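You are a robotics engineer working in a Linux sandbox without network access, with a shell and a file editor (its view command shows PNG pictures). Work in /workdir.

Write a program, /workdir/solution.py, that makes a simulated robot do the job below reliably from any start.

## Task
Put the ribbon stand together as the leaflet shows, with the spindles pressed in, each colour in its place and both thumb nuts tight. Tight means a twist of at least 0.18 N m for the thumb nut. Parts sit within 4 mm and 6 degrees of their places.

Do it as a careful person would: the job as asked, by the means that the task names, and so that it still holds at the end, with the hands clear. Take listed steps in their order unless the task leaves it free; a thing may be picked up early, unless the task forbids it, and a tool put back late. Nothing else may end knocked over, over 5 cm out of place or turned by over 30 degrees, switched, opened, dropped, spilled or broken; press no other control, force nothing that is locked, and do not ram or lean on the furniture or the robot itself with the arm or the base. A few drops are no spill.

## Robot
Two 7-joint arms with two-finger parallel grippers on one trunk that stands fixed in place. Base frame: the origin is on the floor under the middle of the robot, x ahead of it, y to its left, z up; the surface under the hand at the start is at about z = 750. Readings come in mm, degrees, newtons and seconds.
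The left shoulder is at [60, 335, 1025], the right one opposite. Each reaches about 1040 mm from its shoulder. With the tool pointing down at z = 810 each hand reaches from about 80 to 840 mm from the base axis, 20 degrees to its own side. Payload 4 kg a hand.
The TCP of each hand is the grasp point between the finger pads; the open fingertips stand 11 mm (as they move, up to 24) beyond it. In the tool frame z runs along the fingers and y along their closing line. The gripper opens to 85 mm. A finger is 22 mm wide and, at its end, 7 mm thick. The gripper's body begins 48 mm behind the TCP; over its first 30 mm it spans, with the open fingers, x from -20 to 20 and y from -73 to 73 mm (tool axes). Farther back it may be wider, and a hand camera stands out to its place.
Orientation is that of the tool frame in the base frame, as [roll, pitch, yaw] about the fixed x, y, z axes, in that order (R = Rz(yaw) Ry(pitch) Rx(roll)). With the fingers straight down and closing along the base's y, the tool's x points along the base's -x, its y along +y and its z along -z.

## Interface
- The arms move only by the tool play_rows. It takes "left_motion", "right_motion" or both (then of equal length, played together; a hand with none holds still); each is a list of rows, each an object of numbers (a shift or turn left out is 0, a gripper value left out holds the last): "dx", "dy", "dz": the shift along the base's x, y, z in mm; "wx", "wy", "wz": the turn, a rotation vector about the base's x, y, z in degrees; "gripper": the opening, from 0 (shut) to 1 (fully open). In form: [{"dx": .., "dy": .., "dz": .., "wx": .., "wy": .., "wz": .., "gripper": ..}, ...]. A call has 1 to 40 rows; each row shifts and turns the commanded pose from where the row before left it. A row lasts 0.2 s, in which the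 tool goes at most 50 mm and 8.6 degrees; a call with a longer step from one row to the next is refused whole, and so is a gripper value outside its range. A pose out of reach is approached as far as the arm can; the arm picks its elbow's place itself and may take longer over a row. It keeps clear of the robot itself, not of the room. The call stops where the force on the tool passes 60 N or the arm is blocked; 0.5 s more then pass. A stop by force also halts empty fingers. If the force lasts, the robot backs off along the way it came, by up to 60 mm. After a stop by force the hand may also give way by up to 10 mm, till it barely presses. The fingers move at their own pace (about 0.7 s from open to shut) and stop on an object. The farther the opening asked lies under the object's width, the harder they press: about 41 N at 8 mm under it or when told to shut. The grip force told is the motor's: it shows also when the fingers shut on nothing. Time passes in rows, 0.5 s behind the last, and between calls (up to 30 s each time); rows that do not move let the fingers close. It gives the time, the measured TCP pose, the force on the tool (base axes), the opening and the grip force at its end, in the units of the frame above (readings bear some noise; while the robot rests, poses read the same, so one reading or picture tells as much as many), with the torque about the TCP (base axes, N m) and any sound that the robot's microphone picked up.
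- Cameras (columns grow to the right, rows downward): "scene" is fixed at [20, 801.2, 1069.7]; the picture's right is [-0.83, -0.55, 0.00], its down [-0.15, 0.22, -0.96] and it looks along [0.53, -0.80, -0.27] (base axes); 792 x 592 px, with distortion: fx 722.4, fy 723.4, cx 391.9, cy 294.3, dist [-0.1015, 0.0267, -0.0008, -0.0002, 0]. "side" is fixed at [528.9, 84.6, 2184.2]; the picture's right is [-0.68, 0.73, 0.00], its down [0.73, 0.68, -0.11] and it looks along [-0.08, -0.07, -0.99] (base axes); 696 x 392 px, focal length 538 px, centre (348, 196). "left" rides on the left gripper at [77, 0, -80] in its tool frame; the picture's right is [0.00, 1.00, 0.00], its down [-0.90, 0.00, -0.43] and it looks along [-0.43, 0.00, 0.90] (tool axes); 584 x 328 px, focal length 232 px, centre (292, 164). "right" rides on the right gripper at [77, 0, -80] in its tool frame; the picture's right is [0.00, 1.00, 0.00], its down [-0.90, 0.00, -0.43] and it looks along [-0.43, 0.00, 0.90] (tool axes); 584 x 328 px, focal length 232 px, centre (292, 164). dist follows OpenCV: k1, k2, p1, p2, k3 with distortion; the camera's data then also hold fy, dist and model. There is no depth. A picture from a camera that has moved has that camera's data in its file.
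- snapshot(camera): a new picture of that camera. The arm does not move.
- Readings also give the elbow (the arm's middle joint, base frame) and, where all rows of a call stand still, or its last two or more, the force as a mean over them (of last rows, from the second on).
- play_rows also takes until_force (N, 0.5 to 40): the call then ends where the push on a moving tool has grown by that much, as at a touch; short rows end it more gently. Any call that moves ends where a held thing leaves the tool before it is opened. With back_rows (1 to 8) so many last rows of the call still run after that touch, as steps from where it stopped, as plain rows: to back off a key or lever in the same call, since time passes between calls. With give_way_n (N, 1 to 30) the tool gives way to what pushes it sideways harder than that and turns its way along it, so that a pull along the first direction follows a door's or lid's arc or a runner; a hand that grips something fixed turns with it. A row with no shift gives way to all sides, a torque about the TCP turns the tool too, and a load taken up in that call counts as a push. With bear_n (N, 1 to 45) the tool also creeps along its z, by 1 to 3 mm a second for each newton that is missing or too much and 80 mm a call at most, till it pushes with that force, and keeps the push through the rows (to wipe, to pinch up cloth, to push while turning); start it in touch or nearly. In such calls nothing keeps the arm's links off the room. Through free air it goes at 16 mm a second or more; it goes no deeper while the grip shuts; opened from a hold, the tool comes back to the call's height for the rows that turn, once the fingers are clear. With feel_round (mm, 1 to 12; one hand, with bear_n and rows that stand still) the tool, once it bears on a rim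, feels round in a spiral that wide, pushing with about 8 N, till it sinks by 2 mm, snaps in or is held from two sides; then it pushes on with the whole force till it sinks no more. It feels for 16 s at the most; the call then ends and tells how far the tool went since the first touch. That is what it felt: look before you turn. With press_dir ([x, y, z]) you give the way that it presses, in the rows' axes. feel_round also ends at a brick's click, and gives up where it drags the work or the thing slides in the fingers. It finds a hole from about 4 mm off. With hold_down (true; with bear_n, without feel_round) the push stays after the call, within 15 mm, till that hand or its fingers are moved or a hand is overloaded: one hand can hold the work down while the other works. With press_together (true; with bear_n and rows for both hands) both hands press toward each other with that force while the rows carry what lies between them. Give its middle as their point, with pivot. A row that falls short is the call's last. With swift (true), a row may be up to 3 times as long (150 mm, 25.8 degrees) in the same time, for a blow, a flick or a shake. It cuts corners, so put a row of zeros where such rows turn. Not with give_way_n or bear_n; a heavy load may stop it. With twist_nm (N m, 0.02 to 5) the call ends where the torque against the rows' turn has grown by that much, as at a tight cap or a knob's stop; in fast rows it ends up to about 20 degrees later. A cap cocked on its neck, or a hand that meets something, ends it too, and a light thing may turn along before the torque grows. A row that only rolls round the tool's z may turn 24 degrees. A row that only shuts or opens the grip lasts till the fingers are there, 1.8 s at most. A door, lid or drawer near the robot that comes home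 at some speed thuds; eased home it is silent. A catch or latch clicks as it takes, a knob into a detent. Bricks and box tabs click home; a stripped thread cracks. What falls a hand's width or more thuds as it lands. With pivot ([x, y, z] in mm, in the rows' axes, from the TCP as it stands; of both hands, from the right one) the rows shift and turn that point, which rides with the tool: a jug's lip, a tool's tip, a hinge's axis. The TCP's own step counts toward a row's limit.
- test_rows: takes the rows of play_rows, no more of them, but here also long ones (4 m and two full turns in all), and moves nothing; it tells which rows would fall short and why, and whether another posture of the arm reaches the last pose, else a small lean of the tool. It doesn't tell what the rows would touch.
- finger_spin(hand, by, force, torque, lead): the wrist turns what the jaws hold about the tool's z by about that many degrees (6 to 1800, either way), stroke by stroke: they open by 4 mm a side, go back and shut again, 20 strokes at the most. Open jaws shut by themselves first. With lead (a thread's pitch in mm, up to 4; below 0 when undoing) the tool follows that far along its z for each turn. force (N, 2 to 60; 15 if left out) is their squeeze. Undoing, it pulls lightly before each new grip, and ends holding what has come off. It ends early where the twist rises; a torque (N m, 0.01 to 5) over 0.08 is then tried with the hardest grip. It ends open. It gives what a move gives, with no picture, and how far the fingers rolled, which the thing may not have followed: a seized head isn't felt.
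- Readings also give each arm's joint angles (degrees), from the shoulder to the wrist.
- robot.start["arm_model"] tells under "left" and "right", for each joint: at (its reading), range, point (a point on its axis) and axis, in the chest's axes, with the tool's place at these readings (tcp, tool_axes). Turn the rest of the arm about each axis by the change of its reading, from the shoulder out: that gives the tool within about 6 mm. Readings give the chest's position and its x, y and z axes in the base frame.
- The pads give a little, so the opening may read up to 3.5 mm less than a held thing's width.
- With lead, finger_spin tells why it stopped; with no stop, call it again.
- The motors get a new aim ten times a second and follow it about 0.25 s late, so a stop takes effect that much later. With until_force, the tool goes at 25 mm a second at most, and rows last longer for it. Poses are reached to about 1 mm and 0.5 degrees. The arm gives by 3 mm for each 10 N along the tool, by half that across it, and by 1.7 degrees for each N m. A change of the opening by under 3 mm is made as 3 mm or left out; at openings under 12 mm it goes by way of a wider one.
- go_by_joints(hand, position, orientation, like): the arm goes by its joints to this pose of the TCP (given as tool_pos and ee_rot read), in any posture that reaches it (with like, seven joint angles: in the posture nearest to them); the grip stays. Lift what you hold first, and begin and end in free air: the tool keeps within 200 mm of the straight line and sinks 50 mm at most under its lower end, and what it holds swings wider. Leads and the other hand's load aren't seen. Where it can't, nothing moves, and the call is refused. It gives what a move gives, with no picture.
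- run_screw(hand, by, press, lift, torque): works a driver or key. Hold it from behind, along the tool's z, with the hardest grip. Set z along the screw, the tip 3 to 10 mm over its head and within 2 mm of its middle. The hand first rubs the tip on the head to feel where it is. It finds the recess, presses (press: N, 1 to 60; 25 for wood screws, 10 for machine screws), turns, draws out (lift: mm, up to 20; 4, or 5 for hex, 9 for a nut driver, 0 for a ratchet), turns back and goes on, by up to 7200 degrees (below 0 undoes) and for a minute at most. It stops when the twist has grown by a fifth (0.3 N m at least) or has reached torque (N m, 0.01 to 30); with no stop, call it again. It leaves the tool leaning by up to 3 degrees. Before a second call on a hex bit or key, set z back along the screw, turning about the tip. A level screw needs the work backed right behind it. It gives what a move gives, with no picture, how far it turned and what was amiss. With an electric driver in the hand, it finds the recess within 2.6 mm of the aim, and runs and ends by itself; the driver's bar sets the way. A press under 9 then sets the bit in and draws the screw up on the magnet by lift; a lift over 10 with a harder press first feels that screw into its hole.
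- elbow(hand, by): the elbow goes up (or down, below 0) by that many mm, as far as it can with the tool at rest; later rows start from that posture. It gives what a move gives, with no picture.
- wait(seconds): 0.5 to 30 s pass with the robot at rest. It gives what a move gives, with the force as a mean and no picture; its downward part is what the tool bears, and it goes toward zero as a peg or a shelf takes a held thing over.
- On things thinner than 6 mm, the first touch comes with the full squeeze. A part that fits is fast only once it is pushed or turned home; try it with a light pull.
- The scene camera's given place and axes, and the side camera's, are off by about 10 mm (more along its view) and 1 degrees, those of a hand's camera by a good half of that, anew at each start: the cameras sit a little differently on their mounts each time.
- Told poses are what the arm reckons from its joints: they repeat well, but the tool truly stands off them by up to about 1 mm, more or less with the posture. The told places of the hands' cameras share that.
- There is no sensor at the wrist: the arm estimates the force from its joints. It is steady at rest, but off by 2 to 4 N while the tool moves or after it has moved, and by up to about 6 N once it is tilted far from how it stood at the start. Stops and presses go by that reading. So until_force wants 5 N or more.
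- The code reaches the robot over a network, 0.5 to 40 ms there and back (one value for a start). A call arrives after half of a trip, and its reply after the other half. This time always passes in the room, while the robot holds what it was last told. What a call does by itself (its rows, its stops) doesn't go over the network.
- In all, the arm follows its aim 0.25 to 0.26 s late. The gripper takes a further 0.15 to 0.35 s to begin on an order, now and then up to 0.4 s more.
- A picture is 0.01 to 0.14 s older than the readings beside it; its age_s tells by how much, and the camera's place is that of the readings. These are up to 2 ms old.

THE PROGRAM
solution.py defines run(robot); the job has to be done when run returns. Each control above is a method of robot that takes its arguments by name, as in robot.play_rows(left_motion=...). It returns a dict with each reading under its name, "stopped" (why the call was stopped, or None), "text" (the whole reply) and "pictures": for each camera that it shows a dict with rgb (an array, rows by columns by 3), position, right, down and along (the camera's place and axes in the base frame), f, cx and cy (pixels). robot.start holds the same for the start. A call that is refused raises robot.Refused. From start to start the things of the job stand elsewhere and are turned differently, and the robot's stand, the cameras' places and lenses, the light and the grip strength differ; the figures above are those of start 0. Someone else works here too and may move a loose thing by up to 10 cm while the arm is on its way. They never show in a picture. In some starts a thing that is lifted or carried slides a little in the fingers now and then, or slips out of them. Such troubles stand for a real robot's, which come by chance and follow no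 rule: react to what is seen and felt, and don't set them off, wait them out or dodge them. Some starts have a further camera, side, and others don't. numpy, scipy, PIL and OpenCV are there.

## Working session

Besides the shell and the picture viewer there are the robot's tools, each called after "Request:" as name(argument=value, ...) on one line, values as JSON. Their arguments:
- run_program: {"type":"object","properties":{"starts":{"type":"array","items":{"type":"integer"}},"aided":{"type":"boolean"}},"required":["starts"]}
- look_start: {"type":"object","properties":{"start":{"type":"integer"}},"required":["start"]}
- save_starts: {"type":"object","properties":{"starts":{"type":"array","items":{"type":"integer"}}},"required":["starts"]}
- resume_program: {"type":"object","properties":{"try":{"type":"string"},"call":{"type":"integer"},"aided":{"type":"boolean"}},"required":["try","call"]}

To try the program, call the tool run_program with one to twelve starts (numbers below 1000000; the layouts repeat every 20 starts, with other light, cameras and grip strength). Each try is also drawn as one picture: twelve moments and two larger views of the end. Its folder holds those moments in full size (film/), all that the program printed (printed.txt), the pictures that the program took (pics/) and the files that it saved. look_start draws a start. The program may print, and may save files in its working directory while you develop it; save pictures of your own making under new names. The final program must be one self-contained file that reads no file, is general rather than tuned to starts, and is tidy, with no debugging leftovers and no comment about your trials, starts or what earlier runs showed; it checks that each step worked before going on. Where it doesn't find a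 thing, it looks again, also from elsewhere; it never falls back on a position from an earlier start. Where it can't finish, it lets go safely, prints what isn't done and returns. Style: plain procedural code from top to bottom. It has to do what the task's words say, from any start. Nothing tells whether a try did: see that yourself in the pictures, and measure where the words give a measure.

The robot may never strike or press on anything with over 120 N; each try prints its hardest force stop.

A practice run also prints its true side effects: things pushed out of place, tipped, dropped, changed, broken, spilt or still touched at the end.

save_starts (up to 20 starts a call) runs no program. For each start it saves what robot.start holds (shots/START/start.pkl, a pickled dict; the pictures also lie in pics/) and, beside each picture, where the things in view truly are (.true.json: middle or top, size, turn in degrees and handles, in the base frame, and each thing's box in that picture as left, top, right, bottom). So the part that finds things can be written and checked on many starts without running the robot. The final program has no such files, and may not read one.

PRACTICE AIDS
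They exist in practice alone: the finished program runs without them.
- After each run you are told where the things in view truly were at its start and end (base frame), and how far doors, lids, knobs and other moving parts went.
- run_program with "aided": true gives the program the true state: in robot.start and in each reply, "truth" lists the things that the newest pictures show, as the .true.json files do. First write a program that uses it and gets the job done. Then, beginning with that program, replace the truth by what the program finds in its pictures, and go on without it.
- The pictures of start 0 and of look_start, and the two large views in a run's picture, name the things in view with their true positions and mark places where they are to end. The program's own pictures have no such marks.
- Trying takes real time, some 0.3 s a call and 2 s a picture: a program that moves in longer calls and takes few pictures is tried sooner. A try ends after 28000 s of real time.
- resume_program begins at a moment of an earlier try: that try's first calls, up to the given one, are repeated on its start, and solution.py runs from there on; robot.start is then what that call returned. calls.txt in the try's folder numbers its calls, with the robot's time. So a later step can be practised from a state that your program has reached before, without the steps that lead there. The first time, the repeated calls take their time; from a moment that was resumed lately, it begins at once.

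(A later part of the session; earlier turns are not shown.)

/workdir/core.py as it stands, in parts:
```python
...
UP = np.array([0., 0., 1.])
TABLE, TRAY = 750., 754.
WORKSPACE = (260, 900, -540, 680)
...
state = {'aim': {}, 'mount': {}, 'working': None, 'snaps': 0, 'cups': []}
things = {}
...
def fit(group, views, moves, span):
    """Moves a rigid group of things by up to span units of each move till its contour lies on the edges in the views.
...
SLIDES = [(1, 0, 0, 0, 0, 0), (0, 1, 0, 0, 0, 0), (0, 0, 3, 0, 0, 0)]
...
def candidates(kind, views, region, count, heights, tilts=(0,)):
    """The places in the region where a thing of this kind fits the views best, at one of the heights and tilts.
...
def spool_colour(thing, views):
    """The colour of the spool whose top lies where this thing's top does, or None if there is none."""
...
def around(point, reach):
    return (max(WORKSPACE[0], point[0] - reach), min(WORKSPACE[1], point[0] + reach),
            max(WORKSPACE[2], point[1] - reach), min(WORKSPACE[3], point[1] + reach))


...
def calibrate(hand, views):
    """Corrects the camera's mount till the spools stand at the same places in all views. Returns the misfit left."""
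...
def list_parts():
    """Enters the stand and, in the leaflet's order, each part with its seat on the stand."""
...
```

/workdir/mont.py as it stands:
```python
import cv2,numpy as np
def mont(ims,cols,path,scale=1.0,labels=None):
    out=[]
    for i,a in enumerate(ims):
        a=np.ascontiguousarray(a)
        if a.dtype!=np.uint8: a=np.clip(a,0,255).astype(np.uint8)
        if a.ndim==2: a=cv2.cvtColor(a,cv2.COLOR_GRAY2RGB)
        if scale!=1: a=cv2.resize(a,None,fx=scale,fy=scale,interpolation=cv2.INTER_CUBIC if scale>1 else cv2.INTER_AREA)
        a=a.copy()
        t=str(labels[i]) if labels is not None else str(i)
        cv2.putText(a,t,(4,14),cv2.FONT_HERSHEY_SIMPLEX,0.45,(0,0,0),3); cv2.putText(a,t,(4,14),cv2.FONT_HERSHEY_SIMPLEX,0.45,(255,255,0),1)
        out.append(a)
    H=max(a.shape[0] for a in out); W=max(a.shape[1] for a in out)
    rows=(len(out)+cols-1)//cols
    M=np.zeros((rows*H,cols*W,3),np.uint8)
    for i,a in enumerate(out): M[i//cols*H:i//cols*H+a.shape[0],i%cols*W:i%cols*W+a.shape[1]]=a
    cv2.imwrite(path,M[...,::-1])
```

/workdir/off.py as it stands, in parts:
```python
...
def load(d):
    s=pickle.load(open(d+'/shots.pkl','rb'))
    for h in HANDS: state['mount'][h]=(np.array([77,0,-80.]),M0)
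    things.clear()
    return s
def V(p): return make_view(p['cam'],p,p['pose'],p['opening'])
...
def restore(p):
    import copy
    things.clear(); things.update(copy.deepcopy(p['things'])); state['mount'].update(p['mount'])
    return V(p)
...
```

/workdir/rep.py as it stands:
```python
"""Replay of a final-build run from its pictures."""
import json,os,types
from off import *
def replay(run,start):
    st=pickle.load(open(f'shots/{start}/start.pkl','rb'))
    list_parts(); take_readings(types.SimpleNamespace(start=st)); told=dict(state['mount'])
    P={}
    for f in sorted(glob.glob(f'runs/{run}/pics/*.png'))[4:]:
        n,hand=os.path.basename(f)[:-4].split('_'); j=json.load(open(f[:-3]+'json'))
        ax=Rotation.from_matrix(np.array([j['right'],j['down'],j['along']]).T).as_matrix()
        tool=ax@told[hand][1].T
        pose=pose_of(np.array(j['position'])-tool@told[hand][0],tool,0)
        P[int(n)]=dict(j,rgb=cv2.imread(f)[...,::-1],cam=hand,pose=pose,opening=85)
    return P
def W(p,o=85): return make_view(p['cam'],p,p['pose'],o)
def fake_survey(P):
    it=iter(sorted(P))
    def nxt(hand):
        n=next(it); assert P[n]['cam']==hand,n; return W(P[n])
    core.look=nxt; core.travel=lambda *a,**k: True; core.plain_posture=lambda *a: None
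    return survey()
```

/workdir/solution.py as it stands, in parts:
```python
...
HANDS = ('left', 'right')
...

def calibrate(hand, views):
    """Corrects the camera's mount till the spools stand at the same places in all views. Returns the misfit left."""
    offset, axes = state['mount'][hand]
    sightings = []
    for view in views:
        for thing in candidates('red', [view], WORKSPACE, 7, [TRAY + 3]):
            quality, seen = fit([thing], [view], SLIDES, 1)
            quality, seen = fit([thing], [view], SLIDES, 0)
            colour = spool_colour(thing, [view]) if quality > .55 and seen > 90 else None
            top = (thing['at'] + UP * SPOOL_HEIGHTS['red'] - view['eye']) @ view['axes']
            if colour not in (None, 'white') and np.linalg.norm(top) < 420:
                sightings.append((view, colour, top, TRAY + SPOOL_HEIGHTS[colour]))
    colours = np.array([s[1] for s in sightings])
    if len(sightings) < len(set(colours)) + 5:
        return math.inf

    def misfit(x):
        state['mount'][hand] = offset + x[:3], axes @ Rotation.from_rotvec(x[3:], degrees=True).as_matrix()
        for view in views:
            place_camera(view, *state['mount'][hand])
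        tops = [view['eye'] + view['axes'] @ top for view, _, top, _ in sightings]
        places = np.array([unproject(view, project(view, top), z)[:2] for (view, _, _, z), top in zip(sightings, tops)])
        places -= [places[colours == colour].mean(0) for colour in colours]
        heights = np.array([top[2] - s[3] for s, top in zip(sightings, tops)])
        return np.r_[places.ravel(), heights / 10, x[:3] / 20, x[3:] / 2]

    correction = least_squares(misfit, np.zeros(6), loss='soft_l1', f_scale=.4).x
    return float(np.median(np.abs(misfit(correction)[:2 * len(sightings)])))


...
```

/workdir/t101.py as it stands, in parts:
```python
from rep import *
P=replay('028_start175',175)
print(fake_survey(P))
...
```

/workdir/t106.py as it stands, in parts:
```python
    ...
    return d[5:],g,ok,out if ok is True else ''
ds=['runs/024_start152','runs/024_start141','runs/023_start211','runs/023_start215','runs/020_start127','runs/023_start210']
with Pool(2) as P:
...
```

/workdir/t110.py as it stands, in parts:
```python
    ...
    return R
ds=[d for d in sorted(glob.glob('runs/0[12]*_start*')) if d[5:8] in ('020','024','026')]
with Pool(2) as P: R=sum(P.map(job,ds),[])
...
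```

View /workdir/m1.png

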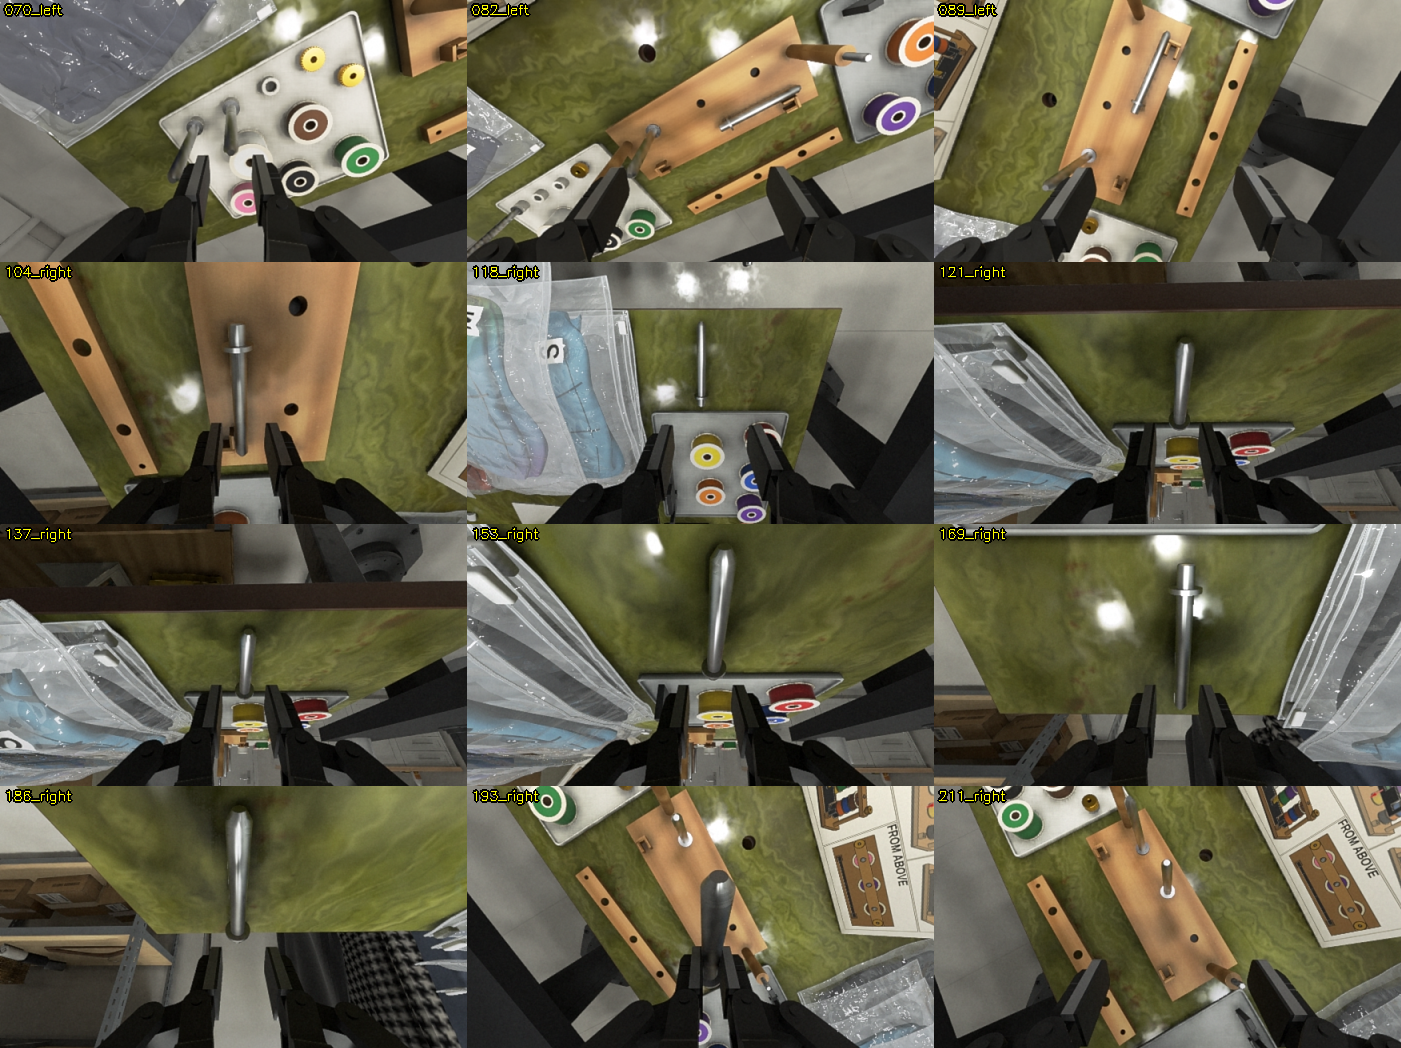

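View /workdir/m.png

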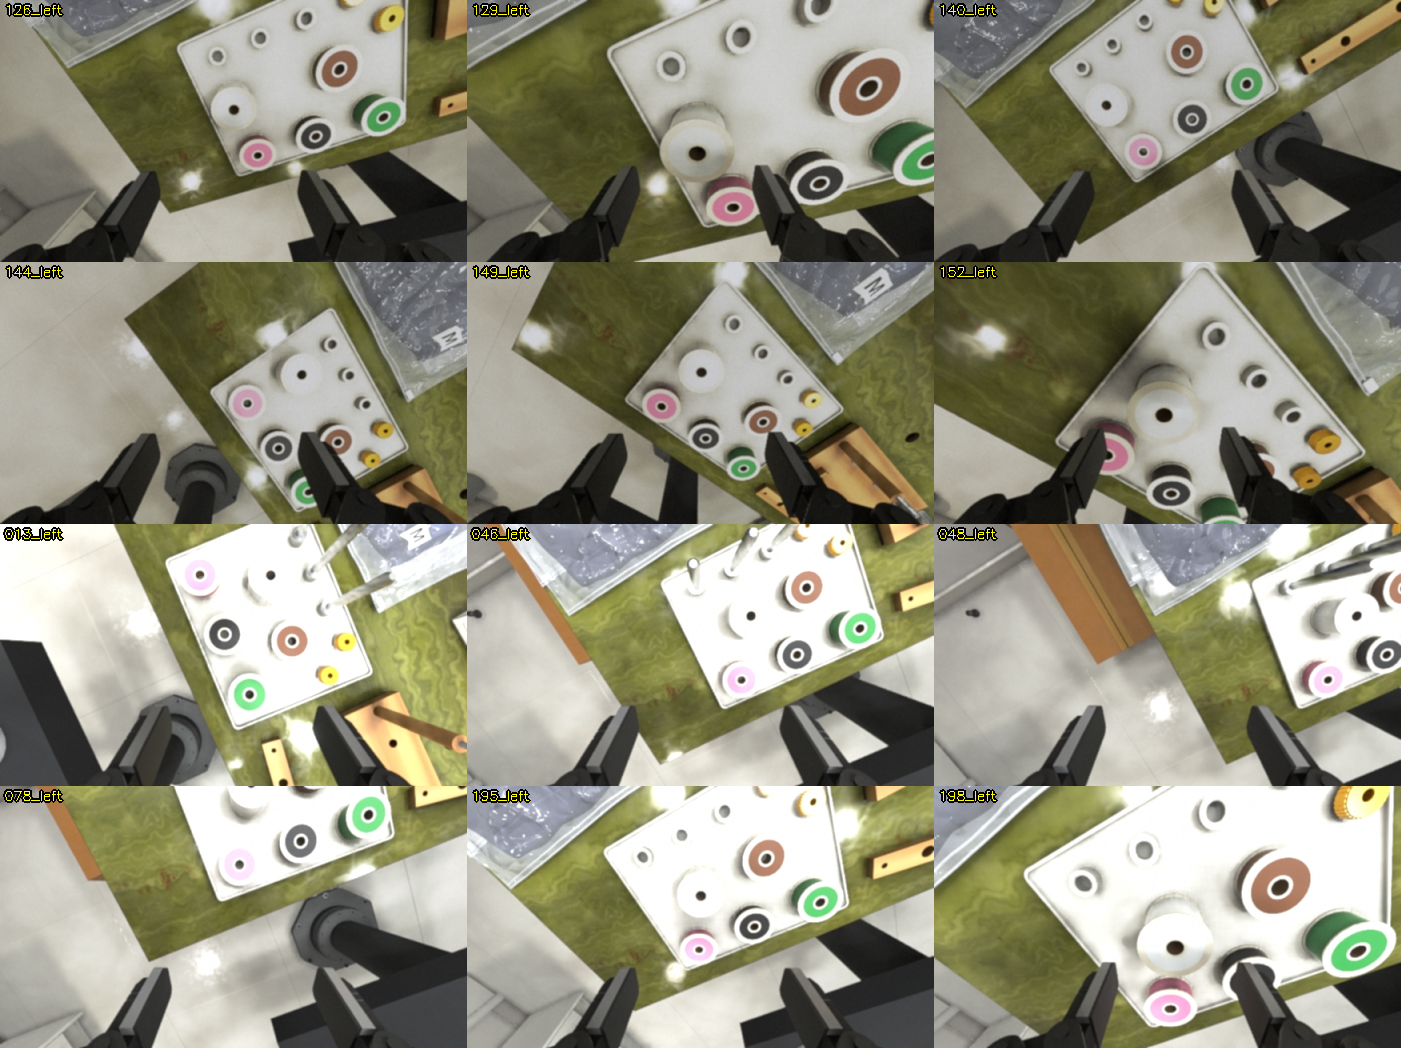

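```bash
cd /workdir && cat > t111.py <<'E'
from rep import *
P=replay('030_start175',175)
core.search=lambda t: print('SEARCH',t['name'])
print(fake_survey(P))
for t in things.values(): print(t['name'],t.get('at'),round(t.get('quality',0),2))
pickle.dump((P,dict(things),{k:v for k,v in state.items() if k!='robot'}),open('r175b.pkl','wb'))
def show(vs,label):
    w=things['white']; s=w['state']; w['state']='lost'
    for c in candidates('white',vs,around(np.array([566,360,0]),170),4,[TRAY]): print(label,c['at'],round(c['score'],2),round(c['quality'],2),c['seen'],spool_colour(c,vs))
    w['state']=s
show([v for v in state['survey'] if v['hand']=='left'],'survey')
show([W(P[n]) for n in (46,48,51,53)],'s1')
show([W(P[n]) for n in (78,80,82,85)],'s4')
E
python3 t111.py
```

```text
True
stand [615.22  -0.64 750.  ] 0.75
spindle 1 [633.95 348.33 754.  ] 0.52
spindle 2 [635.98 403.66 754.  ] 0.52
spindle 3 [631.7 292.9 754. ] 0.49
white [565.37 359.99 754.  ] 0.35
yellow [ 573.21 -365.79  754.  ] 0.88
black [482.14 319.43 754.  ] 0.61
red [ 480.29 -402.69  754.  ] 0.87
green [478.57 231.57 754.  ] 0.55
orange [ 562.28 -271.04  754.  ] 0.89
pink [485.77 407.26 754.  ] 0.68
purple [ 480.53 -227.02  754.  ] 0.87
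blue [ 480.37 -314.82  754.  ] 0.9
brown [562.3  272.16 754.  ] 0.54
guide [ 638.45 -314.99  754.  ] 0.69
bar [457.09   6.6  749.42] 0.74
nut 1 [634.49 238.07 754.  ] 0.62
nut 2 [592.59 204.42 754.  ] 0.49
survey [565.37 359.99 754.  ] 0.41 0.35 396 white
survey [703.   496.29 754.  ] 0.2 0.33 138 None
survey [721.02 390.63 754.  ] 0.14 0.25 187 None
survey [618.43 226.88 754.  ] 0.14 0.19 307 None
s1 [566.23 360.52 754.  ] 0.54 0.46 223 white
s1 [638.72 258.25 754.  ] 0.34 0.32 66 None
s1 [486.79 263.41 754.  ] 0.25 0.25 66 None
s1 [489.39 351.89 754.  ] 0.21 0.25 189 None
s4 [565.62 360.65 754.  ] 0.48 0.36 167 white
s4 [652.91 313.19 754.  ] 0.23 0.32 55 None
s4 [596.94 262.83 754.  ] 0.22 0.25 85 None
s4 [728.8  452.34 754.  ] 0.22 0.38 66 None
```

```bash
cd /workdir && cat > t112.py <<'E'
from rep import *
def sight(views):
    for v in views:
        out=[]
        for t in candidates('red',[v],WORKSPACE,7,[TRAY+3]):
            fit([t],[v],SLIDES,1); q,n=fit([t],[v],SLIDES,0); c=spool_colour(t,[v])
            if c not in (None,'white') and n>90 and np.linalg.norm(t['at']+21*UP-v['eye'])<420: out.append(f'{c}:{q:.2f}')
        print('  ',out)
for run in ('028_start175','030_start175'):
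    P=replay(run,175); ns=sorted(P); m=dict(state['mount'])
    a=[W(P[n]) for n in [ns[0]]+ns[2:5]]; sight(a); print(calibrate('left',a),state['mount']['left'][0])
    b=[W(P[n]) for n in ns[5:9]]; sight(b); print(calibrate('left',b),state['mount']['left'][0])
s=pickle.load(open('runs/017_start103/shots.pkl','rb')); list_parts(); state['mount'].update(s[0]['mount'])
print([(i,p['cam'],p['tag']) for i,p in enumerate(s)])
a=[V(p) for p in s if p['cam']=='left'][:4]; sight(a); print(calibrate('left',a))
vs=[V(p) for p in s if p['cam']=='left']
for sel in (vs[:6],vs[6:]):
  if sel:
    for c in candidates('white',sel,WORKSPACE,6,[TRAY]): print(c['at'],round(c['score'],2),round(c['quality'],2),c['seen'],spool_colour(c,sel))
mont([p['rgb'] for p in s if p['cam']=='left'][:6],3,'m.png',.8)
E
python3 t112.py
```

```text
   ['black:0.62', 'pink:0.77', 'green:0.64', 'brown:0.60']
   ['green:0.50', 'black:0.57', 'brown:0.52', 'pink:0.52']
   ['pink:0.78', 'black:0.63', 'green:0.52', 'brown:0.53']
   ['black:0.58', 'green:0.47', 'brown:0.46', 'pink:0.37']
inf [ 77.26   0.06 -80.03]
   ['pink:0.93', 'green:0.64', 'black:0.70', 'brown:0.61']
   ['black:0.55', 'green:0.50', 'brown:0.52', 'pink:0.52']
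   ['black:0.84', 'pink:0.84', 'green:0.81', 'brown:0.84']
   ['green:0.52', 'brown:0.55', 'black:0.56', 'pink:0.70']
0.03111834020702986 [ 80.36  -5.49 -72.05]
   ['black:0.62', 'pink:0.77', 'green:0.64', 'brown:0.60']
   ['green:0.51', 'black:0.57', 'brown:0.53', 'pink:0.53']
   ['pink:0.78', 'black:0.64', 'green:0.50', 'brown:0.53']
   ['black:0.58', 'green:0.47', 'brown:0.45', 'pink:0.38']
inf [ 77.26   0.06 -80.03]
   ['pink:0.94', 'black:0.71', 'green:0.65', 'brown:0.58']
   ['brown:0.52', 'green:0.50', 'black:0.52', 'pink:0.51']
   ['black:0.73', 'pink:0.78', 'green:0.60', 'brown:0.56']
   ['green:0.51', 'brown:0.55', 'black:0.56', 'pink:0.69']
0.06451626375300634 [ 79.71  -4.98 -72.52]
[(0, 'left', 'survey'), (1, 'right', 'survey'), (2, 'left', 'look_round'), (3, 'left', 'look_round'), (4, 'left', 'look_round'), (5, 'right', 'look_round'), (6, 'right', 'look_round'), (7, 'right', 'look_round'), (8, 'left', 'look_round'), (9, 'left', 'look_round'), (10, 'left', 'look_round'), (11, 'left', 'look_round'), (12, 'left', 'look_round'), (13, 'left', 'look_round'), (14, 'left', 'look_round'), (15, 'left', 'look_round'), (16, 'right', 'look_round'), (17, 'right', 'look_round'), (18, 'right', 'look_round'), (19, 'right', 'look_round')]
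   ['black:0.85', 'green:0.72', 'brown:0.61', 'pink:0.72']
   ['green:0.68', 'brown:0.67', 'black:0.69', 'pink:0.77']
   ['black:0.91', 'green:0.89', 'pink:0.93', 'brown:0.82']
   ['black:0.68', 'green:0.68', 'brown:0.64', 'pink:0.50']
0.11074271519831314
[534.01 394.2  754.  ] 0.56 0.57 249 white
[439.93 226.74 754.  ] 0.4 0.25 386 None
[ 423.73 -203.3   754.  ] 0.39 0.92 31 purple
[442.06 387.92 754.  ] 0.37 0.31 388 pink
[440.18 305.88 754.  ] 0.34 0.3 396 None
[ 419.1  -155.37  754.  ] 0.29 0.35 66 None
[430.82 237.75 754.  ] 0.52 0.41 200 green
[535.52 395.79 754.  ] 0.39 0.35 386 white
[801.7  17.4 754. ] 0.29 0.38 66 None
[522.31 263.79 754.  ] 0.27 0.29 272 brown
[443.56 330.14 754.  ] 0.25 0.29 379 None
[790.21 -13.83 754.  ] 0.25 0.41 66 None
```

View /workdir/m.png

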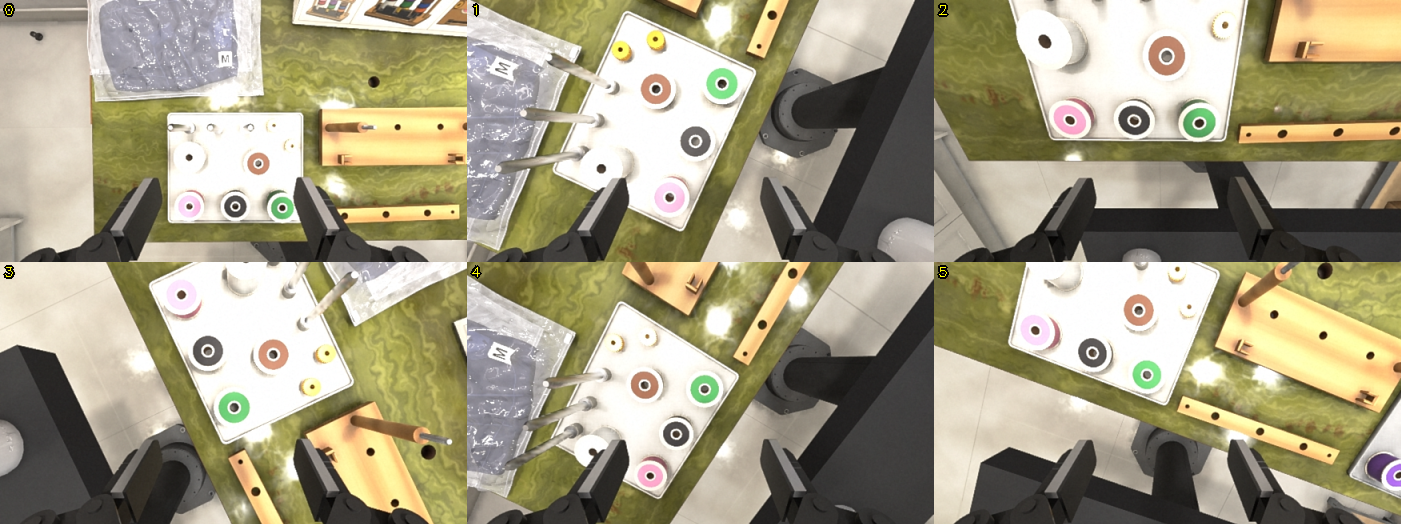

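```bash
cd /workdir && cp -r src src_030 && cp solution.py solution_030.py && cat > t113.py <<'E'
from off import *
import inspect
from multiprocessing import Pool
src=inspect.getsource(core.calibrate).replace('def calibrate','def cal2').replace('quality > .55','quality > .44'); exec(src,core.__dict__)
def job(d):
    cv2.setNumThreads(1)
    s=pickle.load(open(d+'/shots.pkl','rb')); out=[]; fp=[]
    for h in HANDS:
        r=[]
        for f,g in ((core.calibrate,1),(core.cal2,1),(core.calibrate,1.15),(core.cal2,1.15)):
            list_parts(); state['mount'].update(s[0]['mount'])
            m=f(h,[V(dict(p,rgb=np.clip(p['rgb']*float(g),0,255))) for p in [p for p in s if p['cam']==h][:4]]); r.append((m,state['mount'][h][0]))
        out.append((d[5:],h,[x[0] for x in r],[np.linalg.norm(x[1]-r[0][1]) for x in r]))
    ps=[p for p in s if p['things']['white']['state']=='placed' and p['cam']=='left' and p['tag']=='take' and p['pose'][2]>900][:4]
    if ps:
        vs=[restore(p) for p in ps]
        for sel in [[v] for v in vs[-2:]]+[vs]:
            for c in candidates('white',sel,around(s[0]['things']['stand'].get('at',ps[0]['pose'][:3]),220),9,[TRAY]):
                if c['quality']>.2 and c['seen']>=20 and spool_colour(c,sel)=='white': fp.append((len(sel),round(c['quality'],2),c['seen']))
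    return out,fp
ds=[d for d in sorted(glob.glob('runs/0[12]*_start*')) if d[5:8] in ('020','024','026')]+['runs/023_start211','runs/023_start215']
with Pool(2) as P: R=P.map(job,ds)
C=sum((r[0] for r in R),[])
M=np.array([c[2] for c in C]); D=np.array([c[3] for c in C])
print('misfit>.6',(M>.6).sum(0),'median',np.median(M,0),'mount diff',np.percentile(D,[50,95,100],axis=0).T)
print([c for c in C if max(c[2])>.6])
print('false whites',sorted(sum((r[1] for r in R),[])))
E
time OMP_NUM_THREADS=1 OPENBLAS_NUM_THREADS=1 python3 t113.py
```

```text
misfit>.6 [0 0 1 0] median [0.07 0.07 0.08 0.08] mount diff [[ 0.    0.    0.  ]
 [ 0.    0.    1.02]
 [ 0.22  3.72  7.38]
 [ 0.22  3.68 11.19]]
[('024_start141', 'right', [0.10725413892740221, 0.10725413892740221, inf, 0.3197311030513674], [np.float64(0.0), np.float64(0.0), np.float64(5.531945902118596), np.float64(3.6413007957768326)])]
false whites [(1, 0.2, 66), (1, 0.21, 24), (1, 0.21, 26), (1, 0.21, 66), (1, 0.21, 66), (1, 0.21, 66), (1, 0.21, 66), (1, 0.21, 66), (1, 0.21, 66), (1, 0.22, 66), (1, 0.22, 66), (1, 0.22, 66), (1, 0.22, 66), (1, 0.22, 66), (1, 0.22, 66), (1, 0.22, 66), (1, 0.22, 66), (1, 0.22, 66), (1, 0.22, 66), (1, 0.22, 66), (1, 0.22, 66), (1, 0.23, 66), (1, 0.23, 66), (1, 0.23, 66), (1, 0.23, 66), (1, 0.23, 66), (1, 0.23, 66), (1, 0.24, 66), (1, 0.24, 66), (1, 0.24, 66), (1, 0.24, 66), (1, 0.24, 66), (1, 0.24, 66), (1, 0.24, 66), (1, 0.25, 66), (1, 0.25, 66), (1, 0.25, 66), (1, 0.26, 59), (1, 0.26, 66), (1, 0.26, 66), (1, 0.26, 66), (1, 0.26, 66), (1, 0.27, 49), (1, 0.27, 66), (1, 0.27, 66), (1, 0.27, 66), (1, 0.27, 66), (1, 0.28, 66), (1, 0.28, 66), (1, 0.28, 66), (1, 0.28, 66), (1, 0.28, 66), (1, 0.28, 66), (1, 0.28, 66), (1, 0.28, 66), (1, 0.28, 66), (1, 0.29, 61), (1, 0.29, 66), (1, 0.29, 66), (1, 0.29,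 66), (1, 0.29, 66), (1, 0.29, 66), (1, 0.3, 66), (1, 0.3, 66), (1, 0.3, 66), (1, 0.3, 66), (1, 0.31, 28), (1, 0.31, 55), (1, 0.31, 66), (1, 0.31, 66), (1, 0.31, 66), (1, 0.31, 66), (1, 0.31, 66), (1, 0.32, 56), (1, 0.32, 66), (1, 0.32, 66), (1, 0.32, 66), (1, 0.32, 66), (1, 0.32, 66), (1, 0.33, 66), (1, 0.33, 66), (1, 0.34, 36), (1, 0.34, 66), (1, 0.34, 66), (1, 0.35, 22), (1, 0.35, 35), (1, 0.36, 66), (1, 0.38, 31), (1, 0.39, 45), (1, 0.39, 48), (1, 0.42, 22), (1, 0.45, 30), (1, 0.45, 40), (4, 0.2, 71), (4, 0.2, 99), (4, 0.2, 104), (4, 0.2, 128), (4, 0.2, 151), (4, 0.2, 200), (4, 0.2, 205), (4, 0.2, 207), (4, 0.2, 207), (4, 0.21, 44), (4, 0.21, 91), (4, 0.21, 125), (4, 0.21, 141), (4, 0.21, 169), (4, 0.21, 190), (4, 0.21, 213), (4, 0.21, 213), (4, 0.22, 70), (4, 0.22, 110), (4, 0.22, 139), (4, 0.22, 180), (4, 0.23, 38), (4, 0.23, 84), (4, 0.23, 85), (4, 0.23, 125), (4, 0.23, 132), (4, 0.23, 132), (4, 0.23, 156), (4, 0.23, 158), (4, 0.23, 188), (4, 0.23, 203), (4, 0.24, 235), (4, 0.25, 88), (4, 0.25, 132), (4, 0.26, 151), (4, 0.28, 54), (4, 0.28, 132), (4, 0.28, 189), (4, 0.36, 20), (4, 0.39, 30), (4, 0.45, 29), (4, 0.54, 20)]
real	2m42.908s
user	4m50.142s
sys	0m10.960s
```

Request:
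save_starts(starts=[188])

```text
shots/188: start.pkl, pics/000_scene.true.json, pics/000_right.true.json, pics/000_left.true.json, pics/000_side.true.json
```

```bash
cd /workdir && cmp solution.py solution_030.py && echo same && wc solution.py && python3 -m py_compile solution.py && grep -n -i -E "truth|open\(|pickle|debug|imwrite|\.save|start [0-9]|trial|earlier run" solution.py; grep -n "print(" solution.py
```

```text
same
 1659 11208 86115 solution.py
339:        trials = np.array(list(itertools.product(steps, repeat=len(moves))))
341:        index = np.clip(((trials @ shifts[some].T - offsets[0]) * 4).round().astype(int), 0, len(offsets) - 1)
342:        total = trials[(crest[some, index].mean(1) - .01 * np.linalg.norm(trials, axis=1) / span).argmax()]
461:        trials = []
469:            trials.append(dict(thing, score=best[i, j]))
470:        found += trials
511:        trials = rod + np.c_[spread[:, :3] @ about_z(rod[3]).T, spread[:, 3:]]
513:            best = trials[np.argsort(-rod_contrast(views, trials, 4))[:40]]
514:            trials = dice.multivariate_normal(best.mean(0), 1.6 * np.cov(best.T), 250)
698:    trial = dict(thing)
699:    trial['quality'], trial['seen'] = fit([trial], views, flat_moves(trial), 4)
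700:    if is_upright(thing) and not is_long(thing) and thing['at'][2] < TRAY + 1 and np.linalg.norm(trial['at'] - thing['at']) < 2:
701:        trial['quality'] += credit
702:    return [trial] if looks_right(trial, views, expected=True) else []
752:    trial = dict(thing, at=pinch + arm, axes=turn @ thing['axes'])
758:    fit([trial], [view], moves, span)
759:    trial['quality'], trial['seen'] = fit([trial], [view], moves + sideways, 1)
760:    return dict(trial, grip=((trial['at'] - view['pose'][:3]) @ tool, tool.T @ trial['axes']))
770:    for trials in slid, [fit_in_hand(thing, view, ['level', 'slide', 'swing'], 8, 0, swing) for swing in swings]:
771:        trial = max(trials, key=lambda trial: trial['quality'] * trial['seen'], default=best)
772:        turn = Rotation.from_matrix(trial['axes'].T @ best['axes'])
773:        change = max(abs(trial['at'][2] - best['at'][2]), math.degrees(turn.magnitude()))
774:        gain = (trial['quality'] * trial['seen'] - best['quality'] * best['seen']) / max(1, trial['seen'], best['seen'])
776:        if clear and thing['at'][2] - trial['at'][2] < most_slide:
777:            best = dict(trial, shifted=True)
1460:    trials = [seated(thing)]
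1461:    across, along, _ = trials[0]['axes'].T
1465:        fit(trials, views, lifts, 14)
1467:        trials += perches(seated(thing))
1468:        for trial in trials:
1469:            fit([trial], views, flat_moves(trial), 4)
1470:            fit([trial], views, lifts + tips, 0)
1471:    for trial in trials:
1472:        trial['quality'], trial['seen'] = fit([trial], views, flat_moves(trial), 1)
1473:    return max(trials, key=weight)
1478:    (yaw, lean), views, trial = state['aim'][hand][3:5], [], None
1487:        trial = fit_near_seat(thing, views)
1489:        if enough and looks_right(trial, views, expected=True) and np.linalg.norm(trial['at'] - thing['at']) < 4:
1492:    if looks_right(trial, views, expected=True):
1493:        note(thing, trial)
1655:        print('The robot refused a move:', refusal)
1659:    print('Not done: ' + ', '.join(undone) if undone else 'The ribbon stand is put together.')
```

```bash
cd /workdir && sed -n 1,330p solution.py
```

```text
"""Puts the ribbon stand together with two arms and their hand cameras.

Lengths are in mm, angles in degrees. A hand's pose is [x, y, z, yaw, lean, roll]: yaw is the side its camera is
on, and lean tips the fingers toward that side. A thing is a dict with its kind, the middle of its foot (at), its
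axes and its state (loose, lost, held or placed).
"""
import colorsys
import functools
import itertools
import math

import cv2
import numpy as np
from scipy.optimize import least_squares
from scipy.spatial.transform import Rotation

HANDS = ('left', 'right')
UP = np.array([0., 0., 1.])
TABLE, TRAY = 750., 754.
WORKSPACE = (260, 900, -540, 680)
LEAST_LEAN, STEEP_LEAN, MOST_LEAN = -37, 40, 66

# The stand's x points from the guide to the spindles, its y to the leaflet's left.
BASE_TOP, POST_TOP, STUD_TOP = 20.5, 115., 137.
SPINDLE_X, SPINDLE_YS, POST_YS, GUIDE_X, CHANNEL_YS = 18., (82., 0., -82.), (132., -132.), -42., (105.3, -105.3)
SPINDLE_FOOT, COLLAR_TOP = 7., 24.
STACKS = (('white', 'red', 'pink'), ('yellow', 'green', 'purple'), ('black', 'orange', 'blue', 'brown'))
SPOOL_HEIGHTS = dict(white=42, yellow=28, black=21, red=21, green=28, orange=21, pink=21, purple=28, blue=21, brown=21)

state = {'aim': {}, 'mount': {}, 'working': None, 'snaps': 0, 'cups': []}
things = {}


# ---------------------------------------------------------------- shapes

def polyline(corners, spacing=4.):
    """Rows of a point and its tangent along a closed polygon."""
    corners = np.array(corners, float)
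    rows = []
    for a, b in zip(corners, np.roll(corners, -1, 0)):
        length = np.linalg.norm(b - a)
        n = max(1, int(length / spacing))
        rows += [np.r_[a + (b - a) * (i + .5) / n, (b - a) / length] for i in range(n)]
    return np.array(rows)


def ring(x, y, z, radius, spacing=3.5):
    """Rows of a point and its tangent along a level circle."""
    a = np.linspace(0, 2 * np.pi, max(16, int(2 * np.pi * radius / spacing)), endpoint=False)
    return np.c_[x + radius * np.cos(a), y + radius * np.sin(a), z + 0 * a, -np.sin(a), np.cos(a), 0 * a]


def rectangle(x, y, z, hx, hy):
    return polyline([(x - hx, y - hy, z), (x + hx, y - hy, z), (x + hx, y + hy, z), (x - hx, y + hy, z)])


def shape(edges, rods=(), boxes=(), flanks=(), rims=()):
    """A kind of thing. Its bulk is rods (x, y, radius, foot, top) and boxes (x, y, half x, half y, foot, top). What shows
    of it is sharp edges, round flanks (x, y, radius at the foot and at the top, foot, top) and thin rims (radius, foot, top)."""
    return dict(edges=np.vstack(edges), rods=rods, boxes=boxes, flanks=flanks, rims=rims)


def build_shapes():
    posts = [(SPINDLE_X, y, *part) for y in POST_YS for part in ((8, BASE_TOP, POST_TOP), (3, POST_TOP, STUD_TOP))]
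    teeth = [(0, y, 4, half, 14, 40) for y, half in ((-102.5, 7.5), (-41, 28), (41, 28), (102.5, 7.5))]
    comb = [(-110, 0), (-110, 40)]
    for y in (-82, 0, 82):
        comb += [(y - 13, 40), (y - 13, 16), (y + 13, 16), (y + 13, 40)]
    comb += [(110, 40), (110, 0)]
    shapes = dict(
        stand=shape([rectangle(0, 0, BASE_TOP, 55, 145)] + [ring(SPINDLE_X, y, BASE_TOP, 6.2) for y in SPINDLE_YS]
                    + [ring(SPINDLE_X, y, POST_TOP, 8) for y in POST_YS]
                    + [rectangle(GUIDE_X, y, 34, 8.2, 9.2) for y in CHANNEL_YS],
                    rods=posts, boxes=[(0, 0, 55, 145, 0, BASE_TOP)] + [(GUIDE_X, y, 8.2, 9.2, BASE_TOP, 34) for y in CHANNEL_YS],
                    flanks=[(x, y, radius, radius, foot, top) for x, y, radius, foot, top in posts]),
        spindle=shape([ring(0, 0, 0, 6), ring(0, 0, 119, 3)],
                      rods=[(0, 0, 6, 0, 110), (0, 0, 4.5, 110, 114), (0, 0, 3, 114, 119), (0, 0, 11, 14, 17)],
                      flanks=[(0, 0, 6, 6, 0, 14), (0, 0, 6, 6, 17, 110), (0, 0, 6, 3, 110, 119)], rims=[(11, 14, 17)]),
        guide=shape([polyline([(x, y, z) for y, z in comb]) for x in (-4, 4)]
                    + [[(x, y, z, 1, 0, 0) for y, z in comb for x in np.arange(-2.5, 3)]],
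                    boxes=[(0, 0, 4, 110, 0, 16)] + teeth),
        bar=shape([rectangle(0, 0, 12, 14, 145)] + [ring(0, y, 12, 7) for y in SPINDLE_YS] + [ring(0, y, 12, 3.6) for y in POST_YS],
                  boxes=[(0, 0, 14, 145, 0, 12)]),
        nut=shape([ring(0, 0, 14.3, 3.6), ring(0, 0, 14.3, 13)], rods=[(0, 0, 13, 6, 14.3), (0, 0, 6, 0, 6)]),
        cup=shape([ring(0, 0, 14, 10)], rods=[(0, 0, 10, 0, 14)]))
    for colour, height in SPOOL_HEIGHTS.items():
        radii = (6.4, 28) if colour == 'white' else (6.4, 9.2, 21.6, 28)
        shapes[colour] = shape([ring(0, 0, height, radius) for radius in radii], rods=[(0, 0, 28, 0, height)])
        shapes[colour]['lying'] = shape([ring(0, 0, z, radius) for z in (0, height) for radius in (6.4, 28)],
                                        rods=[(0, 0, 26, 0, height)], flanks=[(0, 0, 26, 26, 2, height - 2)])
    return shapes


SHAPES = build_shapes()


def about_z(angle):
    return Rotation.from_euler('z', angle, degrees=True).as_matrix()


def tipped(angle):
    """The axes of a thing whose top is tipped toward x by this angle."""
    return Rotation.from_euler('y', angle, degrees=True).as_matrix()


def tilt_of(thing):
    return math.degrees(math.acos(np.clip(thing['axes'][2, 2], -1, 1)))


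def height_of(kind):
    return SHAPES[kind]['edges'][:, 2].max()


def middle_of(thing):
    return thing['at'] + thing['axes'][:, 2] * height_of(thing['kind']) / 2


def solids(thing):
    """The convex parts of a thing, each given by points on it."""
    form = SHAPES[thing['kind']]
    parts = [[rectangle(x, y, z, hx, hy) for z in ends] for x, y, hx, hy, *ends in form['boxes']]
    parts += [[ring(x, y, z, radius) for z in ends] for x, y, radius, *ends in form['rods']]
    return [np.vstack(part)[:, :3] @ thing['axes'].T + thing['at'] for part in parts]


def bottom_and_top(thing):
    heights = np.vstack(solids(thing))[:, 2]
    return heights.min(), heights.max()


def is_long(thing):
    return bool(SHAPES[thing['kind']]['boxes'])


def is_upright(thing):
    return tilt_of(thing) < 5


def is_lying(thing):
    return tilt_of(thing) > 75


def looks_of(thing):
    """The shape by which a thing shows, as it stands or lies."""
    form = SHAPES[thing['kind']]
    return form.get('lying', form) if is_lying(thing) else form


def heading(vector):
    return math.degrees(math.atan2(vector[1], vector[0]))


def wrapped(angle):
    return (angle + 180) % 360 - 180


def tool_axes(pose):
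    return Rotation.from_euler('ZXY', [pose[3], pose[5], -pose[4]], degrees=True).as_matrix() @ np.diag([1., -1., -1.])


def fingertip(opening):
    """How far the fingertips stand beyond the TCP."""
    return math.sqrt(57.15 ** 2 - (opening / 2 - 5.5) ** 2) - 32.9


def gripper_parts(opening):
    """The gripper as convex outlines in the tool's y and z, each with its extent along x."""
    pad, tip = opening / 2, fingertip(opening)
    swing = math.radians(34) - math.asin((pad - 5.5) / 57.15)
    knuckle_y, knuckle_z = 30.6 + 31.8 * math.cos(swing), -83 + 31.8 * math.sin(swing)
    finger = [(pad, tip), (pad + 7, tip), (pad + 12, tip - 5), (pad + 30, tip - 48), (pad, tip - 38)]
    outer = [(pad + 1, tip - 38), (pad + 14, tip - 38), (pad + 30, tip - 48), (knuckle_y + 6, knuckle_z + 4),
             (knuckle_y + 4, knuckle_z - 7), (26, -90)]
    inner = [(pad + 2, tip - 39), (pad + 14, tip - 41), (pad + 14, tip - 49), (18, -82), (6, -82), (6, -72)]
    parts = [([(side * y, z) for y, z in outline], -half, half)
             for side in (-1, 1) for outline, half in ((finger, 11), (outer, 13), (inner, 20))]
    for half_y, z0, z1, x0, x1 in ((22, -48, -80, -20, 20), (40, -76, -200, -40, 40), (28, -74, -120, -60, -28),
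                                   (46, -68, -115, 40, 100), (40, -200, -355, -48, 48)):
        parts.append(([(-half_y, z0), (half_y, z0), (half_y, z1), (-half_y, z1)], x0, x1))
    return parts


# ---------------------------------------------------------------- seeing

def make_view(hand, picture, pose, opening):
    """A picture with its camera's place and a mask of what the gripper leaves free."""
    rgb = picture['rgb']
    if picture.get('dist') is not None:
        lens = np.array([[picture['f'], 0, picture['cx']], [0, picture.get('fy', picture['f']), picture['cy']], [0, 0, 1]])
        plain_lens = np.array([lens[0], [0, picture['f'], picture['cy']], lens[2]])
        rgb = cv2.undistort(rgb, lens, np.array(picture['dist'], float), None, plain_lens)
    view = dict(hand=hand, pose=pose, rgb=cv2.GaussianBlur(rgb.astype(np.float32), (0, 0), .6), f=picture['f'],
                centre=np.array([picture['cx'], picture['cy']]) - .5)
    place_camera(view, *state['mount'][hand])
    fingers = [np.array([(x, y, z) for y, z in outline for x in (x0, x1)]) @ tool_axes(pose).T + pose[:3]
               for outline, x0, x1 in gripper_parts(opening)[:7]]
    view['free'] = cv2.erode(left_free(view, fingers), np.ones((3, 7), np.uint8))
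    view['free'][:3] = view['free'][-3:] = view['free'][:, :3] = view['free'][:, -3:] = 0
    return view


def left_free(view, covers):
    """A mask of the picture without these convex solids, each given by points."""
    free = np.ones(view['rgb'].shape[:2], np.float32)
    for points in covers:
        if ((points - view['eye']) @ view['axes'][:, 2]).min() > 1:
            cv2.fillConvexPoly(free, cv2.convexHull(project(view, points).round().astype(np.int32)), 0)
    return free


def place_camera(view, offset, axes):
    tool = tool_axes(view['pose'])
    view['eye'], view['axes'] = view['pose'][:3] + tool @ offset, tool @ axes


def project(view, points):
    q = (points - view['eye']) @ view['axes']
    return q[..., :2] / np.maximum(q[..., 2:], 1) * view['f'] + view['centre']


def unproject(view, pixel, z):
    ray = view['axes'] @ np.r_[(pixel - view['centre']) / view['f'], 1]
    return view['eye'] + ray * (z - view['eye'][2]) / ray[2]


def sample(image, pixels, border=cv2.BORDER_CONSTANT):
    flat = pixels.astype(np.float32).reshape(len(pixels), -1, 2)
    values = cv2.remap(image, flat, None, cv2.INTER_LINEAR, borderMode=border)
    return values.reshape(pixels.shape[:-1] + image.shape[2:])


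def contour(thing, eye):
    """Points on a thing's edges and round outlines as seen from the eye, and their tangents."""
    form, eye = looks_of(thing), (eye - thing['at']) @ thing['axes']
    rows = [form['edges']]
    for radius, foot, top in form['rims']:
        rim = ring(0, 0, top, radius, 1.7)
        rim[(rim[:, :2] @ eye[:2] > radius ** 2) == (eye[2] > top), 2] = foot
        rows.append(rim)
    for x, y, foot_radius, top_radius, foot, top in form['flanks']:
        slope, toward = (top_radius - foot_radius) / (top - foot), math.atan2(eye[1] - y, eye[0] - x)
        spread = math.acos(np.clip((foot_radius + slope * (eye[2] - foot)) / (math.hypot(eye[0] - x, eye[1] - y) + 1e-6), -1, 1))
        if .8 < spread < 2.6:
            rises = np.linspace(1.5, top - foot - 1.5, max(5, int((top - foot) / 4)))[:, None]
            for a in (toward - spread, toward + spread):
                outward = np.array([math.cos(a), math.sin(a), 0])
                upward = UP + slope * outward
                rows.append(np.hstack([[x, y, foot] + outward * foot_radius + rises * upward, 0 * rises + upward]))
        elif slope:
            rows.append(ring(x, y, foot, foot_radius))
    rows = np.vstack(rows)
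    return rows[:, :3] @ thing['axes'].T + thing['at'], rows[:, 3:] @ thing['axes'].T


def hidden(points, eye, blockers):
    """Which points lie behind or inside one of the blockers."""
    blocked = np.zeros(len(points), bool)
    for thing in blockers:
        form = looks_of(thing)
        start, rays = (eye - thing['at']) @ thing['axes'], (points - eye) @ thing['axes'] + 1e-9
        parts = [(x, y, r, r, foot, top, True) for x, y, r, foot, top in form['rods']] + [box + (False,) for box in form['boxes']]
        for x, y, hx, hy, foot, top, is_round in parts:
            middle, half = np.array([x, y, (foot + top) / 2]) - start, np.array([hx, hy, (top - foot) / 2]) - .4
            near, far = (middle - half * np.sign(rays)) / rays, (middle + half * np.sign(rays)) / rays
            enter, leave = near.max(1), np.minimum(far.min(1), 1)
            if is_round:
                square = (rays[:, :2] ** 2).sum(1)
                closest = rays[:, :2] @ middle[:2] / square
                chord = np.sqrt(np.maximum(0, closest ** 2 - (middle[:2] @ middle[:2] - half[0] ** 2) / square))
                enter, leave = np.maximum(enter, closest - chord), np.minimum(leave, closest + chord)
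            blocked |= enter < leave
    return blocked


def visible(points, view, blockers):
    return (sample(view['free'], project(view, points)) > .99) & ~hidden(points, view['eye'], blockers)


def known_things(group=()):
    return list(group) + [t for t in things.values() if t['state'] != 'lost' and not any(t is g for g in group)]


def edge_profiles(group, views, moves, reach):
    """For each visible contour point: how far the moves shift it across its edge, and the edge strength along there."""
    shifts, strengths = [], []
    offsets = np.arange(-reach - 1, reach + 1.01, .25)
    for view in views:
        points, tangents = map(np.vstack, zip(*(contour(thing, view['eye']) for thing in group)))
        keep = visible(points, view, known_things(group))
        along = project(view, points + tangents) - project(view, points)
        keep &= np.linalg.norm(along, axis=1) > .25 * view['f'] / np.linalg.norm(points - view['eye'], axis=1)
        if not keep.any():
            continue
        points, along = points[keep], along[keep] / np.linalg.norm(along[keep], axis=1, keepdims=True)
        pixels, across = project(view, points), along[:, ::-1] * [1, -1]
        moved = [project(view, points + m[:3] + np.cross(m[3:], points - group[0]['at'])) for m in moves]
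        shifts.append(((np.array(moved) - pixels) * across).sum(2).T)
        line = pixels[:, None] + across[:, None] * offsets[:, None]
        colours = sum(sample(view['rgb'], line + along[:, None] * s, cv2.BORDER_REPLICATE) for s in (-1, 0, 1)) / 3
        strength = np.linalg.norm(colours[:, 6:] - colours[:, :-6], axis=2)
        strengths.append(strength * (sample(view['free'], line[:, 3:-3]) > .5))
    if not shifts:
        return np.zeros((0, len(moves))), None, None
    return np.vstack(shifts), np.vstack(strengths), offsets[3:-3]


def displace(group, move):
    turn, pivot = Rotation.from_rotvec(move[3:]).as_matrix(), group[0]['at']
    for thing in group:
        thing['at'], thing['axes'] = pivot + turn @ (thing['at'] - pivot) + move[:3], turn @ thing['axes']


def edge_peaks(strength, offsets):
    """The offset of each profile's nearest clear peak, and its weight."""
    inner = strength[:, 1:-1]
    peaks = inner * ((inner >= strength[:, :-2]) & (inner > strength[:, 2:]))
    i = (np.sqrt(peaks) * np.exp(-(offsets[1:-1] / 1.8) ** 2)).argmax(1)
    before, top, after = (strength[np.arange(len(i)), i + k] for k in range(3))
    fine = np.clip((after - before) / (2 * (2 * top - before - after) + 1e-6), -.5, .5)
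    found = peaks[np.arange(len(i)), i]
    return offsets[i + 1] + .25 * fine, found ** 2 / (found ** 2 + 10 ** 2)


def fit(group, views, moves, span):
    """Moves a rigid group of things by up to span units of each move till its contour lies on the edges in the views.

    Returns the share of the visible contour that has an edge under it, and the number of contour points seen."""
    moves = np.array(moves, float)
    shifts, strength, offsets = edge_profiles(group, views, moves, 3)
    if len(shifts) < 12:
```

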